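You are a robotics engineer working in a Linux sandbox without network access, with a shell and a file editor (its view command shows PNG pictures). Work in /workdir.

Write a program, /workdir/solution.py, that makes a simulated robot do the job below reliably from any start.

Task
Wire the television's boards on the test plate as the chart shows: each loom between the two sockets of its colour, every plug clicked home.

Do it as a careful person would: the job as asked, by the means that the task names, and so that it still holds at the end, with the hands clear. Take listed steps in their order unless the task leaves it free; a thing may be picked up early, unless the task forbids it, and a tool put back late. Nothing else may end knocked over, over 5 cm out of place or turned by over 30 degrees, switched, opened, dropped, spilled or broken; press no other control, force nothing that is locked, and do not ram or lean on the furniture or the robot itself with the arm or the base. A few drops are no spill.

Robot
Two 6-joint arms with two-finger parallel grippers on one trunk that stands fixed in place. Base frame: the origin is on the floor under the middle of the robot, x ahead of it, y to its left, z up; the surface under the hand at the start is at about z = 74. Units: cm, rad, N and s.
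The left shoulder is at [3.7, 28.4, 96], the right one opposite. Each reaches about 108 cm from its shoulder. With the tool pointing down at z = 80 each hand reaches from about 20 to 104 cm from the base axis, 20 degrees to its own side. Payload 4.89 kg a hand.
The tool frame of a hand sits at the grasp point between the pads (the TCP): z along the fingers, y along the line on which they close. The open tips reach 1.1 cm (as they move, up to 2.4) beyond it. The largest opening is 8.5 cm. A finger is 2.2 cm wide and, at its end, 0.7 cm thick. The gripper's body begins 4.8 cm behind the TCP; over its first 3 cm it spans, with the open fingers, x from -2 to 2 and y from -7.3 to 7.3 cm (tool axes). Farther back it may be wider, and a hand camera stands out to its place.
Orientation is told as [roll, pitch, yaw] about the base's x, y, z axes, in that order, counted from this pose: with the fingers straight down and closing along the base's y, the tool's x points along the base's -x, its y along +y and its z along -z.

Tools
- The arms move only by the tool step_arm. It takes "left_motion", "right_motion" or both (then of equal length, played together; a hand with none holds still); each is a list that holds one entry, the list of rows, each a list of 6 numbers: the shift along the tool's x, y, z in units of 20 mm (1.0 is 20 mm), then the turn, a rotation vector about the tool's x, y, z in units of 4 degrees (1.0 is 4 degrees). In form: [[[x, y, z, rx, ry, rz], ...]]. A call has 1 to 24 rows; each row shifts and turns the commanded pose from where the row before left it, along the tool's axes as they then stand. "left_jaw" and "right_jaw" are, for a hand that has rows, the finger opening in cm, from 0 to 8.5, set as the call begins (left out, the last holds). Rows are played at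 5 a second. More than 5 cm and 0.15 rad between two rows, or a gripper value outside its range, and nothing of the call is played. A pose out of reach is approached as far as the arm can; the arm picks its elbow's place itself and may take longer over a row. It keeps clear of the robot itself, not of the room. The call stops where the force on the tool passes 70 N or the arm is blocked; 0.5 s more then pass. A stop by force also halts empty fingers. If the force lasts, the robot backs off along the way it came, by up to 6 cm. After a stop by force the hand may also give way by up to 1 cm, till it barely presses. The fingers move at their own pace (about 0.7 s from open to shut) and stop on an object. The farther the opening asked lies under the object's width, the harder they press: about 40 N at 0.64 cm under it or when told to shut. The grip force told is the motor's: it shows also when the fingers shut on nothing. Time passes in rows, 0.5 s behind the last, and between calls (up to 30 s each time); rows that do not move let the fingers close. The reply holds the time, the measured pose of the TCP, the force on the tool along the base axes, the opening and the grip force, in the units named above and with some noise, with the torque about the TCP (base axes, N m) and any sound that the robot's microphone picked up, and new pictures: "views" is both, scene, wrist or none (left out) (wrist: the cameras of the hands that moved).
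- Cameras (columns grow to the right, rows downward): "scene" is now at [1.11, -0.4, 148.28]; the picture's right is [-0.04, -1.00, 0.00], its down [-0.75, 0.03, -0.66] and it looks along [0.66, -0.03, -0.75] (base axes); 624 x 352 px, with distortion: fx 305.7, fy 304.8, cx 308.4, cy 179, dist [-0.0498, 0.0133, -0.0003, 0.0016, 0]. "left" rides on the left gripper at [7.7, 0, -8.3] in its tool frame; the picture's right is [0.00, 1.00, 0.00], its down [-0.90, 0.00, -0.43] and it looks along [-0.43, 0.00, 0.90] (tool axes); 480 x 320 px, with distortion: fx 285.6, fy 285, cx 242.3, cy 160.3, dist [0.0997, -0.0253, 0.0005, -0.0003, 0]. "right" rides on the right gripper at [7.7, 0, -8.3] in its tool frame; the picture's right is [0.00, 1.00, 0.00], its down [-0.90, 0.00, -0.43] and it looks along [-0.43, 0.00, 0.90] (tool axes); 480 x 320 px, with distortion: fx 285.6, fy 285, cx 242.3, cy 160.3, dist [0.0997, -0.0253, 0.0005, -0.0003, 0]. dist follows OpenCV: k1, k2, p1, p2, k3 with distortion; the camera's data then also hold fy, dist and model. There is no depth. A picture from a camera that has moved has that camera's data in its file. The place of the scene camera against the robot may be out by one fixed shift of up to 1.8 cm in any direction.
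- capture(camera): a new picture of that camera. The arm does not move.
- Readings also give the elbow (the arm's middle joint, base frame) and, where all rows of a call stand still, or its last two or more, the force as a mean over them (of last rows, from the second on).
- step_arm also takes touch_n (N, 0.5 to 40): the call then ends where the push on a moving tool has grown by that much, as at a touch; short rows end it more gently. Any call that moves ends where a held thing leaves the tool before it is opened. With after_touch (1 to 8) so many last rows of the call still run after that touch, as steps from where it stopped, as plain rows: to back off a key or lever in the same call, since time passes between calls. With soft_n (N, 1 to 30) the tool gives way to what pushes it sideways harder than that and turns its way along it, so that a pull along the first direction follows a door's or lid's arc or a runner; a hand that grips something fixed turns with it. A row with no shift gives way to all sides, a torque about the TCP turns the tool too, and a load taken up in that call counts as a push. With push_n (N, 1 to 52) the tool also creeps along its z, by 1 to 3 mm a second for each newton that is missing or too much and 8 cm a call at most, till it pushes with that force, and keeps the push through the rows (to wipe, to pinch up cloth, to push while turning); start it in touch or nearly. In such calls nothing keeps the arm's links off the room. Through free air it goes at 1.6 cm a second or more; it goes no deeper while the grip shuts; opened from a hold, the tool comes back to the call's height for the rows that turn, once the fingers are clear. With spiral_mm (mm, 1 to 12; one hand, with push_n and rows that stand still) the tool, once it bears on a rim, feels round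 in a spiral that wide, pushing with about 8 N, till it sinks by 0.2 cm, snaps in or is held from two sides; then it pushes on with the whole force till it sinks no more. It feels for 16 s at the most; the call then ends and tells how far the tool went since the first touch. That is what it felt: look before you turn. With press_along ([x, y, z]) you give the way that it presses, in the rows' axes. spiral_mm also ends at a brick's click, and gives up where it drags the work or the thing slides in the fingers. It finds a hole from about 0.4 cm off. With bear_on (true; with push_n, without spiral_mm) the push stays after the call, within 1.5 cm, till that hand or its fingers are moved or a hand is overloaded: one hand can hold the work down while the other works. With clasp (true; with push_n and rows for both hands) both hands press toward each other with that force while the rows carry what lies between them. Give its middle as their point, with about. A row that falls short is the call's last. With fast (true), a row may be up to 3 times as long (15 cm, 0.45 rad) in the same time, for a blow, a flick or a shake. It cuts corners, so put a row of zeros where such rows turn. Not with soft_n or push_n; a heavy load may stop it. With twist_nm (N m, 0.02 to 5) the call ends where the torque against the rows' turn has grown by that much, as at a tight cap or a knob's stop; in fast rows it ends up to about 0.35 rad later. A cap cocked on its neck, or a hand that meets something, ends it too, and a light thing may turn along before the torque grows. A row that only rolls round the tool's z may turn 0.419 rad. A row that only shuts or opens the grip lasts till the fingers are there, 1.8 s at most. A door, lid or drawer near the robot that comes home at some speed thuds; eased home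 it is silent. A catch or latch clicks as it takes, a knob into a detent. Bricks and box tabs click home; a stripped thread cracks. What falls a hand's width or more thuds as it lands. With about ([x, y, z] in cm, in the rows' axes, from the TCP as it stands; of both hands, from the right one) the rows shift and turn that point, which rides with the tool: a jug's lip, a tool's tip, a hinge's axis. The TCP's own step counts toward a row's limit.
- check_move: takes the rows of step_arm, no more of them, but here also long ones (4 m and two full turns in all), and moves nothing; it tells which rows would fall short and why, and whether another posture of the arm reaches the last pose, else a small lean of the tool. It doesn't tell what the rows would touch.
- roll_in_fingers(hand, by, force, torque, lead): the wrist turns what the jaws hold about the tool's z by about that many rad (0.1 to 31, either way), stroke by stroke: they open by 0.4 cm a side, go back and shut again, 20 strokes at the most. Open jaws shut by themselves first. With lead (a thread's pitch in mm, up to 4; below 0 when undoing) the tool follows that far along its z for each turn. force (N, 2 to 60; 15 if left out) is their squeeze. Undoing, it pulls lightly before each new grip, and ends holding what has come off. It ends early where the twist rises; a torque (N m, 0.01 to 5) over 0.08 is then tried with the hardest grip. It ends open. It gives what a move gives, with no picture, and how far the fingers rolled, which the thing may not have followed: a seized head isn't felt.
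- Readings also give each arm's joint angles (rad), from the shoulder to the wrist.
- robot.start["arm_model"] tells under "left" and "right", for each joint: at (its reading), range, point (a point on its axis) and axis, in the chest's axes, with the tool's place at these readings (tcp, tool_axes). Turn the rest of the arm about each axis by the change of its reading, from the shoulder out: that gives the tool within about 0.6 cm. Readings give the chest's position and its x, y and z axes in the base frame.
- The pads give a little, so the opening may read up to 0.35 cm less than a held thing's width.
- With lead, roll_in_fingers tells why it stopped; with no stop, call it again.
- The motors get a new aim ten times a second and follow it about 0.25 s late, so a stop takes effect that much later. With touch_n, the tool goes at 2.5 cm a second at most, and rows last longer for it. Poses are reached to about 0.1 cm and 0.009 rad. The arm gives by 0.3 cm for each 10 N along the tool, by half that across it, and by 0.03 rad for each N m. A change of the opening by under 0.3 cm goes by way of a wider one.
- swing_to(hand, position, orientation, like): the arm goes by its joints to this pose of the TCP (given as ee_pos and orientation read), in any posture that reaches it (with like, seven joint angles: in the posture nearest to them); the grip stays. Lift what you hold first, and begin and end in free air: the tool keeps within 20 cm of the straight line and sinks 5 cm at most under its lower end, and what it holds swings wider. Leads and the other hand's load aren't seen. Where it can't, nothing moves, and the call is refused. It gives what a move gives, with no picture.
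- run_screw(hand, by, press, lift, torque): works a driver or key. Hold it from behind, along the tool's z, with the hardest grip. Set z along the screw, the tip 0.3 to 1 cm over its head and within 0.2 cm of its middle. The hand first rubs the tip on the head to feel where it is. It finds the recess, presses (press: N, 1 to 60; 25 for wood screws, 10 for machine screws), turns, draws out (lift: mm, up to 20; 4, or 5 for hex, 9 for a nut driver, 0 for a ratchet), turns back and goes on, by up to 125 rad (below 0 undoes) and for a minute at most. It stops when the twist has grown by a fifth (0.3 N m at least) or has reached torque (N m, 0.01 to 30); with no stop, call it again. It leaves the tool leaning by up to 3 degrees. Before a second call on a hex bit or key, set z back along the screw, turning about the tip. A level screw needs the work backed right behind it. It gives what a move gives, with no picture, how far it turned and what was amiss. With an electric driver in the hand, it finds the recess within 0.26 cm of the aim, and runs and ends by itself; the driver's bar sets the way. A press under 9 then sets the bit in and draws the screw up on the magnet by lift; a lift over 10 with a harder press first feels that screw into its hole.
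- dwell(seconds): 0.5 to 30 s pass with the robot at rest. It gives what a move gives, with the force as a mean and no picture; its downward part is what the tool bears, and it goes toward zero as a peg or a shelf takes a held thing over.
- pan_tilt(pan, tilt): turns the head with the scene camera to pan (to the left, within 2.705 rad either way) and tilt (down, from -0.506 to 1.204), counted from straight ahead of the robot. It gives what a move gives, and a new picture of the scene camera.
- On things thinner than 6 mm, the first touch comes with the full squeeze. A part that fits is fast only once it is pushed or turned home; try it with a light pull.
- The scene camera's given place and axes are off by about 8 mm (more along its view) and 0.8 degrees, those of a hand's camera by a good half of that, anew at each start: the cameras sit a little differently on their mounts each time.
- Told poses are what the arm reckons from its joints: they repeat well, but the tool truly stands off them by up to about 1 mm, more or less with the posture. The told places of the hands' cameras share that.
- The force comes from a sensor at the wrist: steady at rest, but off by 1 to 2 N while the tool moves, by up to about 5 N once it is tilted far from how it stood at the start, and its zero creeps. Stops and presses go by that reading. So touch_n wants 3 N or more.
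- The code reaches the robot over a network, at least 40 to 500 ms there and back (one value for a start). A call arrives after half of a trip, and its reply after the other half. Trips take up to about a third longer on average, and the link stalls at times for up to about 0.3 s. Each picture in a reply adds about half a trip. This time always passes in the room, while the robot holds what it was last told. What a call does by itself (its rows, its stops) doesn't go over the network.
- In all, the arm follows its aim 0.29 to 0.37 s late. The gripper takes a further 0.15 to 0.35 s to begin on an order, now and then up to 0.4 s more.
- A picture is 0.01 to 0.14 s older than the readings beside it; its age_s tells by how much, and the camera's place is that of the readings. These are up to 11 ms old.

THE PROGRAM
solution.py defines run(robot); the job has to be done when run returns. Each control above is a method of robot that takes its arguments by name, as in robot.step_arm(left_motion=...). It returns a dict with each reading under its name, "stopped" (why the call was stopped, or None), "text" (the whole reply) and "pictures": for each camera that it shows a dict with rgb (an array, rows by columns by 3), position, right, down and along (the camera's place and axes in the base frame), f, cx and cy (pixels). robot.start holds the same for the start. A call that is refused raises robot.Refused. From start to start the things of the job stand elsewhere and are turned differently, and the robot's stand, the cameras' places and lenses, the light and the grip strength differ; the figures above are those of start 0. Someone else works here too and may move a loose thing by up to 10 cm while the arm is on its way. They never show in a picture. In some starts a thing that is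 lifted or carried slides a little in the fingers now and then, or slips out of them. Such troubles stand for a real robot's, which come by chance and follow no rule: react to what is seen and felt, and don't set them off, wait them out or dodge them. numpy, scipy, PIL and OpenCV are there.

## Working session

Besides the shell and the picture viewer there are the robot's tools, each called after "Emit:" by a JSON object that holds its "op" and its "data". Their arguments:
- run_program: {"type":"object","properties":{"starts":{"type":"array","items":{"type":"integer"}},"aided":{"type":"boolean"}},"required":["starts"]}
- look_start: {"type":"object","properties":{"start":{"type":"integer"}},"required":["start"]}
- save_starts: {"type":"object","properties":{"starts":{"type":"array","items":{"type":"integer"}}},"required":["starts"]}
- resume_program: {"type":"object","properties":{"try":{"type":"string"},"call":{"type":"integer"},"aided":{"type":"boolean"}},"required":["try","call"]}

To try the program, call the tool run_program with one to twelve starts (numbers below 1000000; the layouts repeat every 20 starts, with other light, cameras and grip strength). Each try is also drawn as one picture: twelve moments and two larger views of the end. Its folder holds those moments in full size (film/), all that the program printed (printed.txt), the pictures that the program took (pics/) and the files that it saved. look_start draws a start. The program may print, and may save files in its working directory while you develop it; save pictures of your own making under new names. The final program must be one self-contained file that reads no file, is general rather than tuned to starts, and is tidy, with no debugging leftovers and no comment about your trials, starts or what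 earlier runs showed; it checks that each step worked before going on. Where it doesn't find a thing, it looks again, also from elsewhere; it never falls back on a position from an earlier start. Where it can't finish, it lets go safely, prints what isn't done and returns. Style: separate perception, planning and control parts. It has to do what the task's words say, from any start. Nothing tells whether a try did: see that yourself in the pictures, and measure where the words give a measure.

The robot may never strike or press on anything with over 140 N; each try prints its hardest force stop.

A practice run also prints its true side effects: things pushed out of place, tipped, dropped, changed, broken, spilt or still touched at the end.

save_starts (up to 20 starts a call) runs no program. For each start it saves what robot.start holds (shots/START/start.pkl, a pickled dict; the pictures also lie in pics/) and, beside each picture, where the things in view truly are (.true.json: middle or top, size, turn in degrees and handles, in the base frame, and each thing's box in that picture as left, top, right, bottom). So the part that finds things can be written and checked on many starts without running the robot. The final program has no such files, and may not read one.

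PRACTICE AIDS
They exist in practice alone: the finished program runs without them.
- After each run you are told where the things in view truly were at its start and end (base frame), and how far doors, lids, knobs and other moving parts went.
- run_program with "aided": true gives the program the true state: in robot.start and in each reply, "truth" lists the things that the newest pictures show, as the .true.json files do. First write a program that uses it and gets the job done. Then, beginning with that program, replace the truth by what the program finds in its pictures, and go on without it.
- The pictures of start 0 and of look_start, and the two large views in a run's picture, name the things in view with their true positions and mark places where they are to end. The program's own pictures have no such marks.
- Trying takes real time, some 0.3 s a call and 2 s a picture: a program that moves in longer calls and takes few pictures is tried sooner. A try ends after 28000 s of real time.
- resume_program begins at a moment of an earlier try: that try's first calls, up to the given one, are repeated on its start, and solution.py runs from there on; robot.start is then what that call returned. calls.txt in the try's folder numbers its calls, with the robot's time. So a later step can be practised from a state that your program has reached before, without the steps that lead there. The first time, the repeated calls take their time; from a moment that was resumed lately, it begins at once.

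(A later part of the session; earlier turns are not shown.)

```bash
cd /workdir && cat src/c_plug.py
```

```text
# Hue (degrees), its tolerance and the least saturation of each loom's plastic.
LOOM_TINT = {"orange": (21.5, 7, 0.52), "green": (141, 30, 0.33), "blue": (220, 10, 0.47),
             "yellow": (52, 12, 0.46), "red": (2, 10, 0.48)}


def plastic_likeness(rgb, colour):
    """How like a loom's plastic each pixel is.  Bright ones may be paler, or have a channel cut off."""
    own_hue, tolerance, least = LOOM_TINT[colour]
    _, saturation, value = np.moveaxis(cv2.cvtColor(rgb, cv2.COLOR_RGB2HSV), -1, 0)
    cut_off = rgb * step_up((rgb - 0.96) / 0.015)
    hues = np.array([cv2.cvtColor(rgb + lost * cut_off, cv2.COLOR_RGB2HSV)[..., 0] for lost in (0, 0.2, 0.4)])
    off_hue = abs((hues - own_hue + 180) % 360 - 180).min(0)
    least = least - 0.35 * np.maximum(value - 0.72, 0)
    return step_up(3 - 3 * off_hue / tolerance) * step_up((saturation - least) / 0.08) * step_up(value * 20 - 3)


def cues(view, colour):
    """Two images: how like body, tongue and boot each pixel is, and the picture smoothed."""
    if colour not in view.cues:
        smooth = cv2.GaussianBlur(view.rgb, (0, 0), 0.6) / 255
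        _, saturation, value = np.moveaxis(cv2.cvtColor(smooth, cv2.COLOR_RGB2HSV), -1, 0)
        body = plastic_likeness(smooth, colour)
        tongue = step_up((0.27 - saturation) / 0.1) * np.clip(value / 0.7, 0, 1)
        boot = step_up((0.38 - value) / 0.1) * (1 - body * 0.7)
        view.cues[colour] = (np.dstack([body, tongue, boot]).astype(np.float32), np.sqrt(smooth))
    return view.cues[colour]


def clear_of_cloth(views, plate, colour, points):
    """The points that are not by the cloth: a patch of a loom's colour that is far too big for a plug."""
    grid = level_grid(plate, np.arange(-45, 45, 0.5), np.arange(-80, 80, 0.5), 1.0)
    for view in views if colour == CLOTH_COLOUR else ():
        seen = cv2.blur(sample(cues(view, colour)[0][..., 0], view.project(grid)), (3, 3))
        patches = (seen > 0.4) & beside_plate(plate, grid, 3)
        cloth = grid[cv2.erode(patches.astype(np.uint8), np.ones((9, 9))) > 0]
        if len(cloth):
            points = points[cKDTree(cloth[:, :2]).query(points[:, :2])[0] > 8]
    return points


def box_outline(low, high, counts, beyond=-9.0):
    """Points on a box's edges: place, way of the edge, the two faces' normals, length stood for."""
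    rows = []
    for k, count in enumerate(counts):
        i, j = (k + 1) % 3, (k + 2) % 3
        for si, sj, n in itertools.product((-1, 1), (-1, 1), range(count)):
            point = (low + high) / 2
            point[i] += si * (high[i] - low[i]) / 2
            point[j] += sj * (high[j] - low[j]) / 2
            point[k] = low[k] + (n + 0.5) / count * (high[k] - low[k])
            if point[2] > beyond + 0.01:
                rows.append((point, np.eye(3)[k], si * np.eye(3)[i], sj * np.eye(3)[j], (high - low)[k] / count))
    return [np.array(column, np.float32) for column in zip(*rows)]


def box_skin(low, high, counts):
    """Points on a box's four long faces: place, normal, area stood for."""
    rows = []
    for k, sign in itertools.product((0, 1), (-1, 1)):
        i = 1 - k
        for m, n in itertools.product(range(counts[i]), range(counts[2])):
            point = (low + high) / 2
            point[k] += sign * (high[k] - low[k]) / 2
            point[i] = low[i] + (m + 0.5) / counts[i] * (high[i] - low[i])
            point[2] = low[2] + (n + 0.5) / counts[2] * (high[2] - low[2])
            rows.append((point, sign * np.eye(3)[k], (high - low)[[i, 2]].prod() / counts[i] / counts[2]))
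    return [np.array(column, np.float32) for column in zip(*rows)]


def edge_kinds(to_eye, first, second):
    """For edges between faces with these normals: whether each is on the outline, and how well it shows as a crease."""
    facing = [(to_eye * normal).sum(-1) / np.linalg.norm(to_eye, axis=-1) for normal in (first, second)]
    return (facing[0] > 0) ^ (facing[1] > 0), np.clip(4 * np.minimum(*facing) - 0.6, 0, 1)


def distinct_fits(fits):
    """The best of (pose, score) pairs at each place, the best first."""
    kept = []
    for pose, score in sorted(fits, key=lambda fit: -fit[1]):
        if all(np.linalg.norm(pose.p - other.p) > 1.3 for other, _ in kept):
            kept.append((pose, score))
    return kept


class PlugModel:
    """Scores many poses of one colour's plug at once against pictures."""

    def __init__(self, colour):
        self.colour, self.half = colour, PLUG_WIDTH[colour] / 2
        body = (np.array([-PLUG_HALF_THICK, -self.half, PLUG_BACK]), np.array([PLUG_HALF_THICK, self.half, PLUG_FRONT]))
        tongue = (np.array([-0.3, 0.17 - self.half, PLUG_FRONT]), np.array([0.3, self.half - 0.17, PLUG_TIP]))
        self.body_outline, self.body_skin = box_outline(*body, (2, 4, 4)), box_skin(*body, (2, 4, 4))
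        self.tongue_outline, self.tongue_skin = box_outline(*tongue, (1, 3, 1), PLUG_FRONT), box_skin(*tongue, (1, 3, 2))
        self.fine_outlines = (box_outline(*body, (3, 8, 8)), box_outline(*tongue, (1, 5, 2), PLUG_FRONT))
        self.lead = np.outer([-1.55, -2.0, -2.5, -3.0, -3.6], Z).astype(np.float32)
        self.axis = np.array([[0, 0, -0.9], [0, 0, 0.2], [0, 0.7 * self.half, -0.35], [0, -0.7 * self.half, -0.35],
                              [0, 0, 1.1], [0, 0, -1.6], [0, 0, -2.3]], np.float32)

    def unhidden(self, points, eye, end):
        """Whether points beyond the body's end face at z = `end` show past the body."""
        way = eye - points
        share = (end - points[..., 2]) / np.where(abs(way[..., 2]) < 1e-4, 1e-4, way[..., 2])
        cross = points[..., :2] + share[..., None] * way[..., :2]
        return (share < 0) | (abs(cross[..., 0]) > PLUG_HALF_THICK) | (abs(cross[..., 1]) > self.half)

    def glance(self, views, p, R):
        """A quick, rough score."""
        total = 0
        for view in views:
            seen = sample(cues(view, self.colour)[0], view.project(p[:, None] + self.axis @ R.transpose(0, 2, 1)))
            total = total + (0.5 * seen[:, :4, 0].mean(1) + 0.25 * (seen[:, 4, 1] - seen[:, 4, 0])
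                             + 0.1 * seen[:, 5, 2] + 0.15 * seen[:, 6, 0])
        return total / len(views)

    def score(self, views, p, R, slack=0.0):
        """From 0 to about 0.8; edges may be off by `slack`."""
        return np.mean([self.score_in(view, p, R, slack) for view in views], axis=0)

    def score_in(self, view, p, R, slack):
        likeness, smooth = cues(view, self.colour)
        eye = np.einsum("nji,nj->ni", R, view.pose.p - p)[:, None].astype(np.float32)
        sight = eye / np.linalg.norm(eye, axis=-1, keepdims=True)
        reach = max(slack, 1.3 / view.scale_at(p.mean(0)))

        def pixels(points):
            return view.project(p[:, None] + points @ R.transpose(0, 2, 1))

        def contrast(a, b):
            change = np.linalg.norm(sample(smooth, a) - sample(smooth, b), axis=-1)
            return change / (change + 0.1)

        def mean(values, weights, doubt=1e-3):
            return ((values * weights).sum(1) + 0.3 * doubt) / (weights.sum(1) + doubt)

        def outline(points, way, first, second, length):
            """Pixels on both sides of a box's edges, and their weights as its outline and as its creases."""
            out = np.cross(way, eye - points)
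            out *= (np.sign((out * (first + second)).sum(-1)) / (np.linalg.norm(out, axis=-1) + 1e-6))[..., None]
            weights = length * np.linalg.norm(np.cross(way, sight), axis=-1)
            rim, crease = edge_kinds(eye - points, first, second)
            return pixels(points - reach * out), pixels(points + reach * out), weights * rim, weights * crease

        def skin(points, normal, area):
            return sample(likeness, pixels(points)), area * np.maximum((normal * sight).sum(-1), 0)

        inner, outer, weights, crease_weights = outline(*self.body_outline)
        inside, outside, step = sample(likeness, inner)[..., 0], sample(likeness, outer)[..., 0], contrast(inner, outer)
        edge = mean((0.3 + 0.7 * inside) * step * (1 - 0.35 * outside), weights)
        crease = mean(step * inside * outside, crease_weights, 0.7) - 0.3
        seen, weights = skin(*self.body_skin)
        body = mean(seen[..., 0], weights)
        inner, outer, weights, _ = outline(*self.tongue_outline)
        weights *= self.unhidden(self.tongue_outline[0], eye, PLUG_FRONT)
        tongue_edge = mean(contrast(inner, outer) * (1 - sample(likeness, inner)[..., 0]), weights, 0.3)
        seen, weights = skin(*self.tongue_skin)
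        tongue = mean(0.7 * seen[..., 1] + 0.3 - seen[..., 0] * 0.6,
                      weights * self.unhidden(self.tongue_skin[0], eye, PLUG_FRONT), 0.1)
        across = np.cross(Z, sight)
        across *= (0.25 + reach * 1.5) / (np.linalg.norm(across, axis=-1, keepdims=True) + 1e-6)
        middle = pixels(self.lead)
        seen = sample(likeness, middle)
        ridge = np.minimum(*(contrast(middle, pixels(self.lead + s * across)) for s in (-1, 1)))
        shown = self.unhidden(self.lead, eye, PLUG_BACK) * np.array([1, 1, 1, 0.7, 0.4])
        boot = mean(seen[:, :1, 2], shown[:, :1], 0.1)
        lead = mean((seen[..., 0] * (0.3 + ridge))[:, 1:], shown[:, 1:], 0.3)
        return 0.42 * edge + 0.12 * crease + 0.18 * body + 0.14 * tongue + 0.08 * tongue_edge + 0.05 * boot + 0.13 * lead

    def refine(self, views, pose, spread, rounds=9, count=120):
        """The best pose near a given one, and its score; `spread` is the doubt of each twist part."""
        spread = np.asarray(spread, float)
        dice = np.random.default_rng(0)
        twists, centre, cover = np.zeros((1, 6)), np.zeros(6), np.diag(spread ** 2)
        for k in range(rounds):
            twists = np.vstack([twists, dice.multivariate_normal(centre, cover, count * (3 if k == 0 else 1))])
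            slack = min(0.25, math.sqrt(np.trace(cover[:3, :3]) / 3))
            scores = self.score(views, pose.apply(twists[:, :3]), pose.R @ turn(twists[:, 3:]), slack)
            scores -= 0.002 * np.sum((twists / np.maximum(spread, 1e-6)) ** 2, axis=1)
            twists = twists[np.argsort(-scores)[:count // 8]]
            cover = 0.35 * cover + 0.8 * np.cov(twists.T)
            centre = twists[:count // 16].mean(0)
        best = pose.nudged(centre)
        return self.polish(views, best, spread), float(self.score(views, best.p[None], best.R[None])[0])

    def outline_from(self, eye):
        """Points on the outline as seen from `eye`, their outward ways and which cue lies inside."""
        rows = []
        for cue, (points, way, first, second, _) in enumerate(self.fine_outlines):
            rim, crease = edge_kinds(eye - points, first, second)
            shown = rim & self.unhidden(points, eye, PLUG_FRONT) if cue else rim | (crease > 0.7)
            out = np.cross(way, eye - points)
            out *= (np.sign((out * (first + second)).sum(-1)) / np.linalg.norm(out, axis=-1))[:, None]
            rows.append((points[shown], out[shown], np.full(shown.sum(), cue)))
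        lead = np.outer(np.linspace(-1.9, -3.1, 4), Z)
        lead = lead[self.unhidden(lead, eye, PLUG_BACK)]
        for sign in (-1, 1):
            out = np.tile(sign * unit(np.cross(Z, eye)), (len(lead), 1))
            rows.append((lead + LEAD_RADIUS * out, out, np.zeros(len(lead), int)))
        return [np.concatenate(column) for column in zip(*rows)]

    def edges_seen(self, view, pose):
        """Outline points, with the pixel at which each edge really shows and the edge's normal there."""
        likeness, smooth = cues(view, self.colour)
        points, out, cue = self.outline_from(pose.local(view.pose.p))
        at = view.project(pose.apply(points))
        normal = view.project(pose.apply(points + 0.05 * out)) - at
        normal /= np.linalg.norm(normal, axis=-1, keepdims=True) + 1e-9
        steps = np.arange(-5, 5.01, 0.5)
        line = at[:, None] + steps[:, None] * normal[:, None]
        tones, within = sample(smooth, line) ** 2, sample(likeness, line)[np.arange(len(cue)), :-8, cue]
        change, steps = np.linalg.norm(tones[:, 6:-2] - tones[:, 2:-6], axis=-1), steps[4:-4]
        merit = change * (0.1 + within) * np.exp(-(steps / 3) ** 2)
        weights = change ** 3 * (abs(steps - steps[np.argmax(merit, axis=1)][:, None]) < 1.6) + 1e-12
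        offset = (weights * steps).sum(1) / weights.sum(1)
        good = (merit.max(1) > 0.03) & view.shows(at, 5)
        return points[good], (at + offset[:, None] * normal)[good], normal[good]

    def polish(self, views, pose, spread):
        """A good fit drawn onto the edges that the pictures show."""
        spread = np.asarray(spread, float)
        amounts = np.zeros(6)
        for _ in range(3):
            edges = [self.edges_seen(view, pose.nudged(amounts * spread)) for view in views]

            def misfit(x):
                at = pose.nudged(x * spread)
                return np.concatenate([x] + [((view.project(at.apply(points)) - pixels) * normals).sum(1) / 0.5
                                             for view, (points, pixels, normals) in zip(views, edges)])

            amounts = least_squares(misfit, amounts, loss="cauchy", max_nfev=8).x
        return pose.nudged(amounts * spread)

    def search(self, views, p, R, spread, most):
        """Up to `most` distinct fits, the best first, grown from the most promising of many poses."""
        keep = np.argsort(-self.glance(views, p, R))[:2000]
        p, R = p[keep], R[keep]
        scores = self.score(views, p, R, 0.25)
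        fits = []
        while len(fits) < most and len(p) and scores.max() > 0.3:
            k = np.argmax(scores)
            fits.append(self.refine(views, Pose(p[k], R[k]), spread))
            scores[(np.linalg.norm(p - p[k], axis=1) < 1.0) & (R[:, :, 2] @ R[k, :, 2] > 0.7)] = 0
        return distinct_fits(fits)

    def clearest(self, views, plug):
        """The views but for the one that shows the plug worst."""
        return sorted(views, key=lambda view: -self.score([view], plug.p[None], plug.R[None], 0.15)[0])[:-1]

    def solid(self, views, points):
        """The points that lie within a patch of the plug's colour in every view."""
        for view in views:
            if len(points):
                width = max(1, round(0.6 * view.scale_at(points.mean(0))))
                patch = cv2.blur(cues(view, self.colour)[0][..., 0], (width, width))
                points = points[sample(patch, view.project(points)) > 0.6]
        return points


def plug_axes(tongue, face):
    return np.column_stack([face, np.cross(tongue, face), tongue])


# The doubt of a plug's pose, along and about its own axes, where a fit begins.
LYING_SPREAD = (0, 0.2, 0.2, 0.12, 0, 0)
FREE_SPREAD = (0.25, 0.25, 0.25, 0.2, 0.2, 0.25)
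NEAR_SPREAD = (0.12, 0.12, 0.12, 0.1, 0.1, 0.15)
HELD_SPREAD = (0.005, 0.08, 0.3, 0.08, 0.002, 0.01)
SURE_FIT, FAIR_FIT = 0.55, 0.49
LEAD_STEP = 0.6


@dataclass(frozen=True)
class Loom:
    """A loom that is not plugged in: its two plugs, points along its lead, and how well it was seen."""
    plugs: tuple
    lead: np.ndarray
    merit: float


def find_lying(model, views, points):
    """Fits of plugs that lie flat with their middles near any of the given points."""
    points = model.solid(views, points)
    if not len(points):
        return []
    axes = turn(np.outer(np.radians(np.arange(0, 360, 15)), Z)) @ plug_axes(X, Z)
    return model.search(views, np.repeat(points, len(axes), 0), np.tile(axes, (len(points), 1, 1)), LYING_SPREAD, 6)


def settled(model, views, fit, table):
    """A fit that all but lies on the table, made to lie flat on it."""
    plug, score = fit
    if abs(plug.R[2, 2]) < 0.45 and plug.p[2] < table + 1.0:
        flat = Pose(np.append(plug.p[:2], table + PLUG_HALF_THICK), plug_axes(unit(plug.R[:, 2] * [1, 1, 0]), Z))
        flat, flat_score = model.refine(views, flat, LYING_SPREAD)
        if flat_score > score - 0.04:
            return flat, max(score, flat_score)
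    return fit


def find_anyhow(model, views, points, table, is_free):
    """Fits of plugs that stand, lean or lie, the best first; one of three or more views may miss a plug.

    `points` are the places to try; `is_free` tells which places can hold a plug's middle.
    """
    dice, fits = np.random.default_rng(0), []
    for pair in itertools.combinations(views, 2):
        places = model.solid(pair, points)
        places = places[is_free(places)] if len(places) else places
        if not len(places):
            continue
        axes = Rotation.from_quat(dice.normal(size=(min(150000, 600 * len(places)), 4))).as_matrix()
        axes = axes[axes[:, 2, 2] < 0.25]
        for plug, score in model.search(pair, places[dice.integers(len(places), size=len(axes))], axes, FREE_SPREAD, 8):
            clear = pair
            if score > 0.45:
                clear = model.clearest(views, plug) if len(views) > 2 else pair
                spun = (plug.nudged([0, 0, 0, 0, 0, k * math.pi / 4]) for k in range(4))
                plug, score = max((model.refine(clear, pose, NEAR_SPREAD) for pose in spun), key=lambda fit: fit[1])
            plug, score = settled(model, clear, (plug, score), table)
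            lowest = plug.apply(model.body_outline[0])[:, 2].min()
            if score > 0.45 and plug.R[2, 2] < 0.45 and lowest > table - 0.3 and is_free(plug.p[None])[0]:
                fits.append((plug, score))
    return distinct_fits(fits)


def height_in_socket(model, view, seat):
    """How far above `seat` the plug in a socket stands, and how well it shows there."""
    heights = np.arange(-0.2, 1.1, 0.05)
    scores = model.score([view], seat.p + np.outer(heights, Z), np.tile(seat.R, (len(heights), 1, 1)), 0.1)
    return float(heights[np.argmax(scores)]), float(scores.max())


def trace_lead(views, colour, plug, length):
    """Points, LEAD_STEP apart, along the lead that leaves a plug.  Seen in one view only, it is taken to lie flat."""
    tints = []
    for view in views:
        likeness = cv2.dilate(cues(view, colour)[0][..., 0], np.ones((3, 3)))
        tints.append(colourness(cv2.GaussianBlur(view.rgb, (0, 0), 0.8), colour) * (0.5 + 0.5 * likeness))
    start, flat = plug.apply([0, 0, PLUG_BACK]), len(views) == 1
    if flat:
        start, bends = start + (LEAD_RADIUS - PLUG_HALF_THICK) * Z, np.outer(np.linspace(-0.42, 0.42, 13), X)
    else:
        bends = np.array(list(itertools.product(np.linspace(-0.3, 0.3, 7), np.linspace(-0.3, 0.3, 7), [0])))
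    paths, frames, merits = start[None, None], plug.R[None], np.zeros(1)
    for _ in range(round(length / LEAD_STEP)):
        ahead = frames[:, None] @ turn(bends)
        ends = paths[:, -1:] - LEAD_STEP * ahead[..., 2]
        seen = np.mean([sample(tint, view.project(ends)) for view, tint in zip(views, tints)], axis=0)
        gains = merits[:, None] + seen - 60 * np.sum(bends ** 2, axis=1)
        path, bend = np.unravel_index(np.argsort(-gains, axis=None)[:300], gains.shape)
        paths = np.concatenate([paths[path], ends[path, bend][:, None]], axis=1)
        frames, merits = ahead[path, bend], gains[path, bend]
    return paths[0]


def find_loom(model, view, points):
    """The loom that lies flat with its plugs near the given points, or None."""
    fits = [(plug, score, trace_lead([view], model.colour, plug, LEAD_LENGTH / 2))
            for plug, score in find_lying(model, [view], points)[:4] if score > 0.45]
    looms = []
    for (first, score_1, half_1), (second, score_2, half_2) in itertools.combinations(fits, 2):
        apart = np.linalg.norm(half_1[-3:, None] - half_2[-3:], axis=-1).min()
        merit = (score_1 + score_2) / 2 - 0.015 * min(apart, 6)
        if merit > FAIR_FIT and np.linalg.norm(first.p - second.p) < LEAD_LENGTH + 4:
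            looms.append(Loom((first, second), np.vstack([half_1, half_2]), merit))
    return max(looms, key=lambda loom: loom.merit, default=None)
```

```bash
cd /workdir && cat src/e_plan.py
```

```text
# =============================================================================================
# PLANNING
# =============================================================================================

TOOL_DOWN = np.diag([-1.0, 1.0, -1.0])
CAMERA_AT = np.array([7.7, 0.0, -8.3])
CAMERA_ALONG = unit([-0.43, 0.0, 0.90])
OTHER_FACE = Pose(np.zeros(3), turn(math.pi * Z))  # a plug is the same from both faces
WIDE_OPEN = 8.5
RUN_UP = 7.0        # the straight way to a grasp, along the fingers
HOVER = 2.5         # a held plug waits this high over its seat
TRAVEL_HEIGHT = 24.0

# Where a loom's second plug can be stood, from its first socket and along the plate's axes.
STANDS = {"blue": ((0.7, 8.3),), "green": ((0, -13.2),), "orange": ((0, -8.8),),
          "yellow": ((0, 8.5), (0, -8.0)), "red": ((-0.3, -9.0),)}
SPARE_STANDS = tuple(itertools.product((0, -3, 3, -6, 6), (-8.5, 8.5, -5.5, 5.5)))
# Seen from a plug that is held tongue-down, its twin hangs this far aside and below.
HANG_ASIDE, HANG_BELOW = 4.0, 13.6
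ARCH_LIFT = 17.0    # a plug raised this high draws its fallen lead upright


def tool_axes(yaw, lean):
    """Tool axes with the fingers pointing down and, by `lean`, towards the heading `yaw` (degrees)."""
    return turn(math.radians(yaw) * Z) @ turn(-math.radians(lean) * Y) @ TOOL_DOWN


def camera_pose(target, distance, axes):
    """The tool pose with these axes from which the hand camera looks at `target`."""
    return Pose(np.asarray(target, float) - axes @ (CAMERA_ALONG * distance + CAMERA_AT), axes)


def between(start, end, step=3.0, angle=0.12):
    """Evenly spaced poses from one pose (left out) to another."""
    distance, spin = start.gap(end)
    count = max(1, math.ceil(distance / step), math.ceil(spin / angle))
    return [start.towards(end, (k + 1) / count) for k in range(count)]


def along(poses, step=3.0, angle=0.25):
    return poses[:1] + [pose for a, b in zip(poses, poses[1:]) for pose in between(a, b, step, angle)]


def backed(tool, by=RUN_UP):
    return tool.shifted(-by * tool.R[:, 2])


def at_height(pose, z):
    return pose.shifted((z - pose.p[2]) * Z)


def finger_reach(opening):
    """How far the fingertips stand beyond the TCP."""
    return 2.44 - 1.32 * ((opening - 1.5) / 7) ** 2


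@functools.lru_cache(maxsize=None)
def hand_shape(opening):
    """The hand as balls in the tool frame, one a row: x, y, z, radius."""
    tip, gap = finger_reach(opening), opening / 2
    balls = [(0, 0, z, 3.9) for z in (-9, -12.5, -16, -19)] + [(0, 0, -23.8, 4.6)]
    balls += [(8.0, 0, -9.5, 2.1), (5.0, 0, -10, 1.2), (-5.0, 0, -8.5, 2.2)]  # the camera, its stalk, the block opposite
    for sign in (-1, 1):
        balls += [(0, sign * (gap + 1.5), -3.8, 2), (0, sign * 4.9, -6.5, 2)]
        for back, x, y in itertools.product((0, 0.4, 0.9, 1.6, 2.6), np.linspace(-1.1, 1.1, 5), (0, 0.4, 0.8)):
            balls.append((x, sign * (gap + y), tip - back, 0))
        for back, x in itertools.product((0.55, 1.0, 1.5, 2.1, 2.8, 3.5, 4.3, 5.1), (-0.9, 0, 0.9)):
            out = np.interp(back, (0.55, 1.8, 3.4, 5.1), (1.45, 1.8, 2.4, 3.1))
            balls.append((x, sign * (gap + out), tip - back, 0))
    return np.array(balls)


def box_in(frame, low, high):
    low, high = np.array(low, float), np.array(high, float)
    return Pose(frame.apply((low + high) / 2), frame.R), (high - low) / 2


def plug_box(colour, plug):
    half = PLUG_WIDTH[colour] / 2
    return box_in(plug, (-PLUG_HALF_THICK, -half, PLUG_BACK), (PLUG_HALF_THICK, half, PLUG_TIP))


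def lead_between(first, second, sway=np.zeros(3)):
    """Points along the curve that a lead takes between its two plugs."""
    ends = [plug.apply(PLUG_BACK * Z) for plug in (first, second)]
    pull = 0.72 * math.sqrt(max(LEAD_LENGTH ** 2 - np.sum((ends[0] - ends[1]) ** 2), 0)) - 0.4 * np.linalg.norm(sway)
    bends = [end - pull * plug.R[:, 2] + sway for end, plug in zip(ends, (first, second))]
    t = np.linspace(0, 1, 30)[:, None]
    return (1 - t) ** 3 * ends[0] + 3 * (1 - t) * t * ((1 - t) * bends[0] + t * bends[1]) + t ** 3 * ends[1]


def seat_pose(plate, colour, k):
    """Where a plug is when it is home in a socket."""
    return plate @ Pose(np.array(SOCKETS[colour][k]) + PLUG_FRONT * Z, plug_axes(-Z, -X))


def fixed_boxes(plate, chart):
    """The plate with all that stands on it, and the chart (or the strip where it may be)."""
    boxes = [box_in(plate, (x0, y0, -1), (x1, y1, top)) for x0, x1, y0, y1, top in PLATE_PARTS]
    for colour, _, mouth in all_sockets():
        half = np.array([SOCKET_HALF_THICK, PLUG_WIDTH[colour] / 2 + SOCKET_WALL, 0])
        boxes.append(box_in(plate, mouth - half - 2 * Z, mouth + half))
    foot = plate @ (chart or plate_pose(PLATE_HALF[0] + 3, 0, 0, 0))
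    half = CHART_HALF_WIDTH + (1 if chart else 12)
    boxes.append(box_in(foot.nudged([0, 0, 0, 0, CHART_LEAN, 0]), (-0.8, -half, -1), (14, half, CHART_LENGTH + 2)))
    return boxes


class Room:
    """What the hand keeps off: the table, boxes and lying leads, and arched leads, which give way."""

    def __init__(self, table, boxes, leads=(), arches=()):
        self.table, self.boxes, self.leads, self.arches = table, list(boxes), list(leads), list(arches)
        self.middles, self.axes, self.halves = map(np.array, zip(*((f.p, f.R, half) for f, half in self.boxes)))
        self.lead_tree, self.arch_tree = (cKDTree(np.vstack([[0, 0, -999], *lines])) for lines in (leads, arches))

    def plus(self, boxes=(), leads=(), arches=()):
        return Room(self.table, self.boxes + list(boxes), self.leads + list(leads), self.arches + list(arches))

    def box_gap(self, points):
        """Each point's distance from the nearest box; below zero inside one."""
        over = abs(np.einsum("nbi,bij->nbj", points[:, None] - self.middles, self.axes)) - self.halves
        return (np.linalg.norm(np.maximum(over, 0), axis=-1) + np.minimum(over.max(-1), 0)).min(1)

    def lead_gap(self, points):
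        return float(self.lead_tree.query(points)[0].min())

    def gap(self, tools, opening):
        """The hand's least distance from firm things.  The table is well known and may just be touched."""
        shape = hand_shape(opening)
        points, radii = np.vstack([tool.apply(shape[:, :3]) for tool in tools]), np.tile(shape[:, 3], len(tools))
        gaps = np.minimum(self.box_gap(points), self.lead_tree.query(points)[0] - LEAD_RADIUS) - radii
        height = np.min(points[:, 2] - radii) - self.table
        return float(min(gaps.min(), 0.4 + min(height, 8 * height)))

    def arch_gaps(self, tools, opening):
        shape = hand_shape(opening)
        return np.array([np.min(self.arch_tree.query(tool.apply(shape[:, :3]))[0] - shape[:, 3]) for tool in tools])

    def brush(self, tools, opening):
        """How much the hand comes among the arches on its way through these poses."""
        return float(np.maximum(1.5 - self.arch_gaps(tools, opening), 0).sum())

    def free(self, tools, opening, margin):
        return self.arch_gaps(tools, opening).min() > margin and self.gap(tools, opening) > margin

    def way_out(self, tool, opening):
        """Waypoints that draw the hand back.  From under an arch it first slips out low and sideways."""
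        def trouble(way):
            tools, rising = along([tool] + way, 1.5)[2:], between(*([tool] + way)[-2:], 1.5)
            return (self.brush(rising, opening) + 0.1 * self.brush(tools, opening) + 0.3 * len(tools)
                    + 10 * max(0.5 - self.gap(tools, opening), 0))

        clear, well_clear = (tool.nudged(times * np.array([1.35, 0, -1.9, 0, 0, 0])) for times in (1, 2.5))
        beside = [clear.nudged([0, aside, 0, 0, 0, 0]) for aside in (-8, -5, 5, 8)]
        ways = [[backed(tool, RUN_UP + 2)], [well_clear, backed(well_clear, 5)]]
        return min(ways + [[clear, out, backed(out)] for out in beside], key=trouble)

    def route(self, start, goal, opening):
        """Waypoints for an empty hand: straight where that is free, else over the top."""
        if self.free(along([start, goal]), opening, 2.0):
            return [goal]
        top = self.table + TRAVEL_HEIGHT
        return [at_height(start, max(start.p[2], top)), at_height(goal, max(goal.p[2], top)), goal]


@dataclass(frozen=True)
class Grasp:
    """The tool in the plug's frame, the width between the shut pads, and the play at each open one."""
    hold: Pose
    width: float
    play: float
    cost: float

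    @property
    def jaw(self):
        return round(self.width + 2 * self.play, 2)


def slanted(tip, slant, width):
    """A hold across the plug's y, the fingers slanted by `slant` from its face towards its tongue."""
    sin, cos = math.sin(slant), math.cos(slant)
    axes = np.array([[sin, 0, -cos], [0, 1, 0], [cos, 0, sin]])
    return Pose(np.array(tip) - finger_reach(width) * axes[:, 2], axes)


@functools.lru_cache(maxsize=None)
def side_grasps(colour):
    """Grasps by a plug's narrow sides that leave the pads clear of the socket, the best first."""
    width, grasps = PLUG_WIDTH[colour], []
    side = np.array(list(itertools.product(np.linspace(-0.45, 0.45, 10), [0], np.linspace(-1.3, 0.6, 20))))
    for degrees, spare, out in itertools.product((48, 55, 62, 70), (0.4, 0.6, 0.85, 1.1), (0.25, 0.4, 0.48, 0.6)):
        slant = math.radians(degrees)
        hold = slanted((out, 0, PLUG_FRONT - spare - (SOCKET_HALF_THICK - out) / math.tan(slant)), slant, width)
        on_pad = hold.local(side)
        covered = np.mean((abs(on_pad[:, 0]) < 1.1) & (on_pad[:, 2] < finger_reach(width)))
        for play in (0.65, 0.5, 0.35):
            cost = 0.85 * (0.6 - covered) + 0.008 * abs(degrees - 55) + 2 * (0.65 - play) ** 2
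            grasps.append(Grasp(hold, width, play, cost))
    return sorted(grasps, key=lambda grasp: grasp.cost)


@functools.lru_cache(maxsize=None)
def lead_grasps(behind):
    """Pinches, from all sides, of a straight lead so far behind its plug.  Shallow ones by a pad's corner are poor."""
    grasps = []
    for degrees, spin, (deep, play, cost) in itertools.product(
            (0, 20, 35, 50), range(0, 360, 20),
            ((1.6, 0.9, 0), (0.9, 0.6, 0.15), (0.65, 0.55, 0.25), (0.4, 0.55, 0.35), (0.4, 0.35, 0.5))):
        slant = math.radians(degrees)
        tip = (1.1 * math.sin(slant) - deep, 0, PLUG_BACK - behind + 1 - 1.1 * math.cos(slant))
        hold = Pose(np.zeros(3), turn(math.radians(spin) * Z)) @ slanted(tip, slant, 2 * LEAD_RADIUS)
        grasps.append(Grasp(hold, 2 * LEAD_RADIUS, play, cost + 0.2 * behind + 0.002 * degrees / deep ** 2))
    return grasps


def pinch_places(plug, lead):
    """(distance behind the plug, the pose that the plug would have if its lead ran straight on from there)."""
    yield 1.3, plug
    for k in (4, 6):
        way = unit(lead[k - 1] - lead[k + 1])
        axes = plug_axes(way, unit(np.cross(np.cross(way, plug.R[:, 0]), way)))
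        yield k * LEAD_STEP, Pose(lead[k] + (k * LEAD_STEP - PLUG_BACK) * way, axes)


def best_grasp(room, plug, goal, grasps):
    """The grasp with the best balance of room and firmness, both at `plug` and at `goal`; or None."""
    enough, best = 0.45, (-math.inf, None)
    for grasp in grasps:
        if enough - grasp.cost <= best[0]:
            break
        tool = plug @ grasp.hold
        gap = room.gap([tool], grasp.jaw)
        if gap > 0 and min(gap, enough) - grasp.cost > best[0]:
            gap = min(gap, room.gap([goal @ grasp.hold] + [backed(tool, by) for by in (1, 3, RUN_UP)], grasp.jaw))
            if gap > 0 and min(gap, enough) - grasp.cost > best[0]:
                best = (min(gap, enough) - grasp.cost, grasp)
    return best[1]


def stand_pose(room, colour, seat, stand):
    """A plug on its tongue at `stand` from a seat, let down onto what is there."""
    pose = at_height(seat.nudged([-stand[0], stand[1], 0, 0, 0, 0]), room.table + PLUG_TIP)
    corners = np.array(list(itertools.product((-0.3, 0.3), PLUG_WIDTH[colour] * np.array([-0.4, 0, 0.4]), [PLUG_TIP])))
    while room.box_gap(pose.apply(corners)).min() < 0:
        pose = pose.shifted(0.1 * Z)
    return pose


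def choose_stand(room, colour, seat, other_seat):
    """A place beside `seat` from which a standing plug can be taken to the other seat."""
    def hand_at(stand):
        plug = stand_pose(room, colour, seat, stand)
        grasp = plug.p[2] < seat.p[2] + 1 and best_grasp(room, plug, other_seat, side_grasps(colour))
        return grasp and [plug @ grasp.hold, backed(plug @ grasp.hold, 3)]

    for stand in STANDS[colour]:
        if hand_at(stand):
            return stand
    hands = {stand: hand_at(stand) for stand in SPARE_STANDS}
    return min((stand for stand in hands if hands[stand]), default=STANDS[colour][0],
               key=lambda stand: room.brush(hands[stand], 3.0) + 0.2 * math.dist(stand, STANDS[colour][0]))


def faces(plug, like):
    """The plug's two equal poses, the one whose face is nearer to `like`'s first."""
    return sorted((plug, plug @ OTHER_FACE), key=lambda pose: pose.gap(like)[1])


def face_up(plug):
    return plug if plug.R[2, 0] > 0 else plug @ OTHER_FACE


def lead_plug(plugs, stand):
    """A lying loom's plugs, first the one that, stood up, has its twin on the side of the stand."""
    first, second = map(face_up, plugs)
    aside = first.local(second.p)[1] - second.local(first.p)[1]
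    return (first, second) if aside * stand[1] > 0 else (second, first)


def lies_ready(plug, twin, table):
    """Whether a loom lies flat on the table in a U, its plugs side by side."""
    _, aside, ahead = plug.local(twin.p)
    return (min(plug.R[2, 0], twin.R[2, 0]) > 0.85 and max(plug.p[2], twin.p[2]) < table + 1.3
            and plug.R[:, 2] @ twin.R[:, 2] > 0.6 and 2.5 < abs(aside) < 9 and abs(ahead) < 3.5)


def stand_up(plug, twin, swing):
    """Plug poses that raise a lying loom's U upright, close to the table, and lift it.

    The U also swings about the twin, by `swing` degrees, so that the wrist comes towards the robot.
    """
    heading = unit(plug.R[:, 2] * [1, 1, 0])
    spin = turn(math.copysign(math.radians(swing), heading[1]) * Z)
    upright = Pose(twin.p + spin @ (plug.p - twin.p) + 2.5 * Z, spin @ plug_axes(-Z, heading))
    return [plug.shifted(1.5 * Z), upright, upright.shifted(16 * Z)]


def pick_plans(room, colour, plug, twin, seat, margin=0.5):
    """Ways to take a lying loom and stand it up, as (grasp, plug poses), the plainest first."""
    grasp = best_grasp(room.plus([plug_box(colour, twin)]), plug, seat, side_grasps(colour))
    for swing in (0, 15, 30, 45, 60) if grasp else ():
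        rise = stand_up(plug, twin, swing)
        tools = along([pose @ grasp.hold for pose in rise])
        if room.free(tools, grasp.width, 0.3) and room.free(tools[4:], grasp.width, margin):
            yield grasp, rise


def carry_routes(room, start, seat, stand, grasp):
    """Plug poses from a lifted loom to over its first socket, setting the twin on its stand; the best first."""
    side = math.copysign(1, stand[1])
    over = seat.shifted(seat.R @ [-stand[0], stand[1] - side * HANG_ASIDE, 0])
    landing = [over.shifted(16 * Z), over.shifted(3.5 * Z), seat.shifted(HOVER * Z)]
    hanging = np.array([[0, side * 4.7, below] for below in np.linspace(0, HANG_BELOW + PLUG_TIP, 6)])
    routes = []
    for height, inwards in itertools.product((23, 28, 34), (0, 7, 14)):
        top = room.table + height
        route = [start, at_height(start.shifted(-inwards * X), top), at_height(over, top)]
        poses = along(route)
        points = np.vstack([pose.apply(hanging) for pose in poses])
        gap = min(room.box_gap(points).min(), room.arch_tree.query(points)[0].min() - 2,
                  room.gap([pose @ grasp.hold for pose in poses], grasp.width))
        routes.append((0.02 * (height + inwards) - min(gap, 3.0), route[1:] + landing))
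    return [route for _, route in sorted(routes, key=lambda entry: entry[0])]


def fetch_route(room, plug, seat, grasp):
    """Plug poses from where a loom's second plug stands to over its socket."""
    def trouble(route):
        poses = along(route, 1.5)
        tools = [pose @ grasp.hold for pose in poses]
        gap = min(room.gap(tools, grasp.width), room.box_gap(np.array([pose.apply(PLUG_TIP * Z) for pose in poses])).min())
        return room.brush(tools, grasp.width) + 0.05 * len(poses) + 10 * max(0.8 - gap, 0)

    routes = []
    for rise, back, share in itertools.product((0.5, 3, 6), (0, 2), (0, 0.6, 1)):
        top = max(seat.p[2] + HOVER, plug.p[2] + 1.5) + rise
        corner = seat.shifted(seat.R @ [back, share * seat.local(plug.p)[1], 0])
        routes.append([at_height(plug, top), at_height(corner, top), seat.shifted(HOVER * Z)])
    return min(routes, key=trouble)


def shift_plans(room, lead, moves, least_height):
    """Ways to move a plug by its lead, as (grasp, plug poses), the best first.

    `moves` are the (plug, goal, cost) to choose from.
    """
    plans = []
    for behind, start, goal, cost in ((*place, *move[1:]) for move in moves for place in pinch_places(move[0], lead)):
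        top = max(start.p[2] + 1, goal.p[2] + 1, room.table + least_height)
        while room.box_gap(np.array([at_height(pose, top).p for pose in along([start, goal], 1.0)])).min() < 1.5:
            top += 0.5
        path = [start, at_height(start, top), at_height(goal, top), goal]
        for grasp in lead_grasps(behind):
            ends = [start @ grasp.hold, goal @ grasp.hold]
            gap = room.gap(ends, grasp.jaw) if max(tool.R[2, 2] for tool in ends) < -0.45 else 0
            if gap <= 0:
                continue
            tools = along([backed(ends[0])] + [pose @ grasp.hold for pose in path] + [backed(ends[1])], 4, 0.5)
            awkward = sum(0.3 * abs(tool.R[2, 1]) + 0.3 * max(-tool.R[0, 2], 0) + 0.1 * tool.R[0, 0] for tool in ends)
            if room.gap(tools, grasp.jaw) > 0:
                plans.append((cost + grasp.cost + awkward + 0.05 * room.brush(tools, grasp.jaw) - min(gap, 0.6), grasp, path))
    return [plan[1:] for plan in sorted(plans, key=lambda plan: plan[0])]


def standing_moves(plug, seated, stand):
    """Moves that put a fallen plug back on its stand with the bend of its lead towards the seated plug."""
    side = math.copysign(1, stand.local(seated.p)[1])
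    start = min(faces(plug, stand), key=lambda pose: pose.gap(stand)[1] - 0.25 * np.clip(side * pose.local(seated.p)[1], -4, 4))
    return [(start, stand.nudged([0, 0, 0, 0, 0, spin]), abs(spin) / 3) for spin in (0, -0.45, 0.45)]


def lying_places(room, plate, colour, plug, twin, stand):
    """Pairs of poses beside the plate to which a loom's plugs can be moved for picking; the nearest first."""
    aside = math.copysign(PLUG_WIDTH[colour] + 3.2, stand[1])
    side = math.copysign(1, plate.local(plug.p + twin.p - plate.p)[1])
    pairs = []
    for x, y, heading in itertools.product(np.arange(-26, 21, 1.5), np.arange(22, 37, 1.5), range(45, 136, 15)):
        tongue = turn(-side * math.radians(heading) * Z) @ X
        first = plate @ Pose(np.array([x, side * y, PLUG_HALF_THICK]), plug_axes(tongue, Z))
        pairs.append((first, first.shifted(aside * first.R[:, 1])))
    if lies_ready(plug, plug.shifted(aside * plug.R[:, 1]), room.table):
        pairs.append((plug, plug.shifted(aside * plug.R[:, 1])))
    if lies_ready(twin, twin.shifted(aside * twin.R[:, 1]), room.table):
        pairs.append((twin.shifted(-aside * twin.R[:, 1]), twin))

    def effort(pair):
        return sum(np.linalg.norm(new.p - old.p) + 5 * np.linalg.norm(new.R[:, 2] - old.R[:, 2])
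                   for new, old in zip(pair, (plug, twin)))

    for first, second in sorted(pairs, key=effort):
        middles, lead = np.array([first.p, second.p]), lead_between(first, second)
        if min(room.box_gap(middles).min(), room.lead_gap(middles)) > 3.0 and room.box_gap(lead).min() > 0.8 < room.lead_gap(lead):
            plan = next(pick_plans(room, colour, first, second, seat_pose(plate, colour, 0), 1.5), None)
            if plan:
                yield (first, second), plan


def viewpoints(room, target, opening):
    """Free tool poses that show `target`: low and near ones first, each well apart from the one before."""
    options = []
    for yaw, (distance, lean) in itertools.product(range(-75, 76, 15), ((23, 30), (28, 20), (33, 5))):
        pose = camera_pose(target, distance, tool_axes(yaw, lean))
        if room.free([pose], opening, 1.5):
            options.append((0.1 * distance + 0.015 * abs(abs(yaw) - 25), pose))
    taken = []
    while options:
        def worth(option):
            sight = option[1].R @ CAMERA_ALONG
            apart = min((math.acos(min(1.0, sight @ other.R @ CAMERA_ALONG)) for other in taken), default=0)
            return 4 * min(apart, 0.8) - option[0]

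        taken.append(options.pop(max(range(len(options)), key=lambda k: worth(options[k])))[1])
        yield taken[-1]
```

```bash
cd /workdir && cat src/f_arm.py; cat dev.py
```

```text
# =============================================================================================
# CONTROL
# =============================================================================================

class Trouble(Exception):
    """A step did not work."""


def rows_from(start, poses):
    """The rows of step_arm that lead from `start` through the poses."""
    steps = (a.inverse() @ b for a, b in zip([start] + poses, poses))
    return [[float(v) for v in (*step.p / 2, *np.degrees(rotvec_of(step.R)) / 4)] for step in steps]


class Arm:
    """One arm.  It keeps its commanded pose and, to be able to go back, the trail of earlier ones."""

    def __init__(self, robot, hand, readings):
        self.robot, self.hand, self.readings = robot, hand, readings
        self.side = 1 if hand == "left" else -1
        self.aim, self.jaw, self.trail = self.pose, WIDE_OPEN, []
        self.heard, self.held_width = [], None

    @property
    def pose(self):
        spin = Rotation.from_euler("xyz", self.readings[self.hand + "_orientation"]).as_matrix()
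        return Pose(np.array(self.readings[self.hand + "_ee_pos"], float), spin @ TOOL_DOWN)

    @property
    def force(self):
        return np.array(self.readings[self.hand + "_wrist_force"], float)

    @property
    def opening(self):
        return self.readings[self.hand + "_grip_width"]

    def reaches(self, poses):
        """Whether the arm can go through these poses, in straight lines from where it is."""
        try:
            reply = self.robot.check_move(**{self.hand + "_motion": [rows_from(self.aim, list(poses))]})
        except self.robot.Refused:
            return False
        return "short" not in reply["text"]

    def play(self, poses, jaw=None, rest=0, **feel):
        """Play poses, one a row, then `rest` still rows.  Returns why it stopped early, or None."""
        poses = list(poses)
        poses += [poses[-1] if poses else self.aim] * rest
        for first in range(0, len(poses), 24):
            part = poses[first:first + 24]
            order = {self.hand + "_motion": [rows_from(self.aim, part)], **feel}
            if jaw is not None:
                order[self.hand + "_jaw"] = self.jaw = float(jaw)
                self.held_width = None
            try:
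                reply = self.robot.step_arm(**order)
            except self.robot.Refused as refusal:
                raise Trouble(f"the {self.hand} arm refused a move: {refusal}")
            self.readings.update(reply)
            self.heard += [line for line in reply["text"].splitlines() if "heard" in line]
            stopped = reply["stopped"] or ("out of reach" if "out of reach" in reply["text"] else None)
            self.aim = self.pose if stopped or "push_n" in feel else part[-1]
            if self.held_width and self.opening < self.held_width - 0.2:
                self.held_width, stopped = None, "what it held has slipped"
            if stopped:
                return stopped
        return None

    def go(self, waypoints, step=3.0, angle=0.12, **options):
        """Straight from waypoint to waypoint; anything that stops the arm is Trouble."""
        poses = [self.aim]
        for waypoint in waypoints:
            poses += between(poses[-1], waypoint, step, angle)
        stopped = self.play(poses[1:], **options)
        if stopped:
            self.trail += poses[:1 + min(range(len(poses)), key=lambda k: sum(poses[k].gap(self.aim)))]
            raise Trouble(f"the {self.hand} arm was stopped: {stopped}")
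        self.trail += poses[:-1]

    def retrace(self, raised):
        """Back along the trail, so much higher."""
        trail, self.trail = self.trail[::-1], []
        self.go([pose.shifted(raised * Z) for pose in trail], step=2.0)
        self.trail = []

    def set_jaw(self, jaw):
        self.play([], jaw=jaw, rest=6)

    def grip(self, width):
        """Shut the fingers on a thing of this width; from here on a slip stops the arm."""
        self.set_jaw(0)
        self.trail = []
        if not -0.25 < self.opening - width < (0.12 if width > 1 else 0.4):
            raise Trouble(f"the fingers shut to {self.opening:.2f} cm on a width of {width:.2f} cm")
        self.held_width = self.opening

    def press_down(self, spiral_mm):
        """Feel for the hole under the held thing and press it in.  Returns whether it clicked."""
        before = len(self.heard)
        self.play([], rest=5, push_n=22, spiral_mm=spiral_mm, press_along=[float(v) for v in self.aim.R.T @ -Z])
        return any("snap" in sound or "click" in sound for sound in self.heard[before:])

    def picture(self):
        return self.robot.capture(camera=self.hand)["pictures"][self.hand]




# ---------------------------------------------------------------- development wrapper
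import pickle, time as _time, traceback
np.set_printoptions(formatter={'float':lambda x:('%.2f'%x).replace('-0.00','0').replace('0.00','0')},linewidth=200)
LOG=open('log.txt','w')
def log(*a): print(*a,file=LOG,flush=True)
class Spy:
    def __init__(s,robot):
        s.robot=robot; s.start=robot.start; s.Refused=robot.Refused; s.truth=robot.start.get('truth'); s.n=0; s.tag=''; s.job=None
    def __getattr__(s,name):
        f=getattr(s.robot,name)
        def g(**kw):
            r=f(**kw); s.n+=1
            if r.get('truth'): s.truth=r['truth']
            if name=='step_arm':
                ex=[l for l in r['text'].split('\n') if not l.startswith(('left_','right_','chest','head pan','time','left joints','right joints'))]
                ex=[e for e in ex if not e.startswith(('the left tool went','the right tool went','heard: snap','stops so far')) and 'it sank and bears' not in e]
                if ex: log('      [%d]'%s.n,[e[:220] for e in ex])
            if name=='check_move' and 'short' in r['text']: log('      [%d] check:'%s.n,r['text'][:160].replace('\n',' '))
            for c,p in (r.get('pictures') or {}).items():
                q=dict(p); q['tag']=s.tag; q['cam']=c; q['truth']=r.get('truth'); j=s.job; b=j and j.bench
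                if b: q.update(plate=(b.plate.p,b.plate.R),mount=dict(b.survey.mount),chart=b.chart and (b.chart.p,b.chart.R),home=set(b.home),sway=dict(b.sway),loose={k:(v.p,v.R) for k,v in b.loose.items()},tool=c in j.arms and (j.arms[c].pose.p,j.arms[c].pose.R))
                pickle.dump(q,open('p%03d_%s.pkl'%(s.n,s.tag),'wb'))
            return r
        return g
    def things(s,pre):
        t=s.truth or []
        t=t['things'] if isinstance(t,dict) else t
        return [x for x in t if x['name'].startswith(pre)]
SPY=None
def show(v):
    if isinstance(v,Pose):
        P=SPY.job.bench.plate if SPY.job.bench else Pose(np.zeros(3),np.eye(3))
        return 'P(%s a%s n%s)'%(P.local(v.p),P.R.T@v.R[:,2],P.R.T@v.R[:,0])
    if isinstance(v,Grasp): return 'G(slant%.0f at%s play%.2f c%.2f)'%(np.degrees(np.arcsin(np.clip(v.hold.R[2,2],-1,1))),v.hold.apply([0,0,finger_reach(v.width)]),v.play,v.cost)
    if isinstance(v,Arm): return v.hand
    if isinstance(v,(list,tuple)): return '['+' '.join(show(x) for x in v[:4])+']'
    if isinstance(v,float): return '%.2f'%v
    if isinstance(v,(str,int,bool,type(None))): return str(v)
    if isinstance(v,np.ndarray) and v.size<7: return str(v)
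    return '.'
class T(tuple):
    def __new__(c,*a): return tuple.__new__(c,a)
    def __repr__(s): return '%s y%.0f t%.0f'%s
def tell(c):
    P=SPY.job.bench.plate
    return [T(P.local(x['centre']),x['yaw'],x['tilt']) for x in SPY.things(c+' plug')]
def wrap(cls,name,tag=True,ret=True,args=True):
    f=getattr(cls,name)
    def g(self,*a,**k):
        old=SPY.tag; c=[x for x in a if isinstance(x,str)]
        if tag: SPY.tag=(c[0][0]+'_' if c else '')+name
        if args: log('[%d] %s'%(SPY.n,name),*([show(x) for x in a] if name!='shift_plug' else [show(a[3][0][1]),a[4:]]))
        try: r=f(self,*a,**k)
        except Trouble as t: log('   TROUBLE in',name,t); raise
        finally: SPY.tag=old
        if ret and r is not None: log('   %s ->'%name,show(r))
        if name in('look_closely','search') and SPY.truth: log('   truth',tell(c[0]))
        if name in('shift_plug',) and SPY.truth: self.worker[c[0]].picture(); log('   truth',tell(c[0]))
        if name=='inspect': log('   missing',[(c,k) for c in SOCKETS for k in self.bench.empty(c)])
        if name=='plug_in' and SPY.truth: log('   truth',tell(c[0]))
        if name=='close_on': log('   opening %.2f off'%a[0].opening,a[0].pose.p-(a[1]@a[2].hold).p)
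        if name=='find_bench': log('   plate',(b:=self.bench).plate.p,np.degrees(rotvec_of(b.plate.R)[2]).round(2),'chart',b.chart and b.chart.p,'rms %.2f'%np.sqrt(np.mean(b.survey.residual**2)),[len(x[2]) for x in b.survey.sightings])
        return r
    setattr(cls,name,g)
for _n in 'find_bench look_closely search close_on plug_in shift_plug lay_ready stand_again first_plug second_plug let_go inspect'.split():
    if hasattr(Job,_n): wrap(Job,_n)
wrap(Job,'look_over',args=False)
_wo=Room.way_out
def _way_out(self,tool,o):
    r=_wo(self,tool,o)
    if len(r)>1: log('   way_out',len(r),r[-2].p-tool.p,'tool z',tool.R[:,2])
    return r
Room.way_out=_way_out
_pf=Job.plan_first
def _plan_first(self,arm,c,plug,twin,stand):
    r=_pf(self,arm,c,plug,twin,stand); log('   plan_first',show(plug),'twin',plug.local(twin.p),stand,r and 'swing %.0f top %.0f'%(np.degrees(np.arccos(np.clip(plug.R[:,2]@(r[1][1]@r[0].hold.inverse()).R[:,0],-1,1))),r[2][0].p[2]-76)); return r
Job.plan_first=_plan_first
_go=Arm.go
def _go2(self,waypoints,**k):
    if SPY.tag.endswith('first_plug') and k=={'step':1.0} and len(waypoints)==2:
        c=[c for c in SOCKETS if c[0]==SPY.tag[0]][0]; old=SPY.tag; SPY.tag=c[0]+'_hang'
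        if SPY.truth: self.picture()
        SPY.tag=old; t=tell(c)
        if len(t)==2: t.sort(key=lambda x:-x[0][2]); log('   hang',t[1][0]-t[0][0],t)
    return _go(self,waypoints,**k)
Arm.go=_go2
_his=height_in_socket
def height_in_socket(m,v,seat):
    r=_his(m,v,seat); log('   height',m.colour,SPY.job.bench.plate.local(seat.p)[:2],'%.2f %.2f'%r) if r[0]>0.3 else 0; return r

_pd=Arm.press_down
def _press(self,*a):
    p=self.pose.p; r=_pd(self,*a); log('   press',a,r,'went',self.pose.p-p,'force',self.force,'opening %.2f'%self.opening); return r
Arm.press_down=_press
_rf=PlugModel.refine
def _refine(self,views,pose,spread,*a,**k):
    r=_rf(self,views,pose,spread,*a,**k)
    if traceback.extract_stack()[-2].name not in('search','find_anyhow','settled','<genexpr>'):
        d=pose.inverse()@r[0]; log('   refine %.2f by'%r[1],d.p,np.degrees(rotvec_of(d.R)).round(0),show(r[0]),'truth',[t for t in tell(self.colour) if np.linalg.norm(t[0]-SPY.job.bench.plate.local(r[0].p))<2][:1])
    return r
PlugModel.refine=_refine
_init=Job.__init__
def _jinit(self,robot): _init(self,robot); SPY.job=self
Job.__init__=_jinit
_run=run
def run(robot):
    global SPY
    SPY=Spy(robot); t=_time.time()
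    try: _run(SPY)
    finally: log('real time %.0f s'%(_time.time()-t))
```

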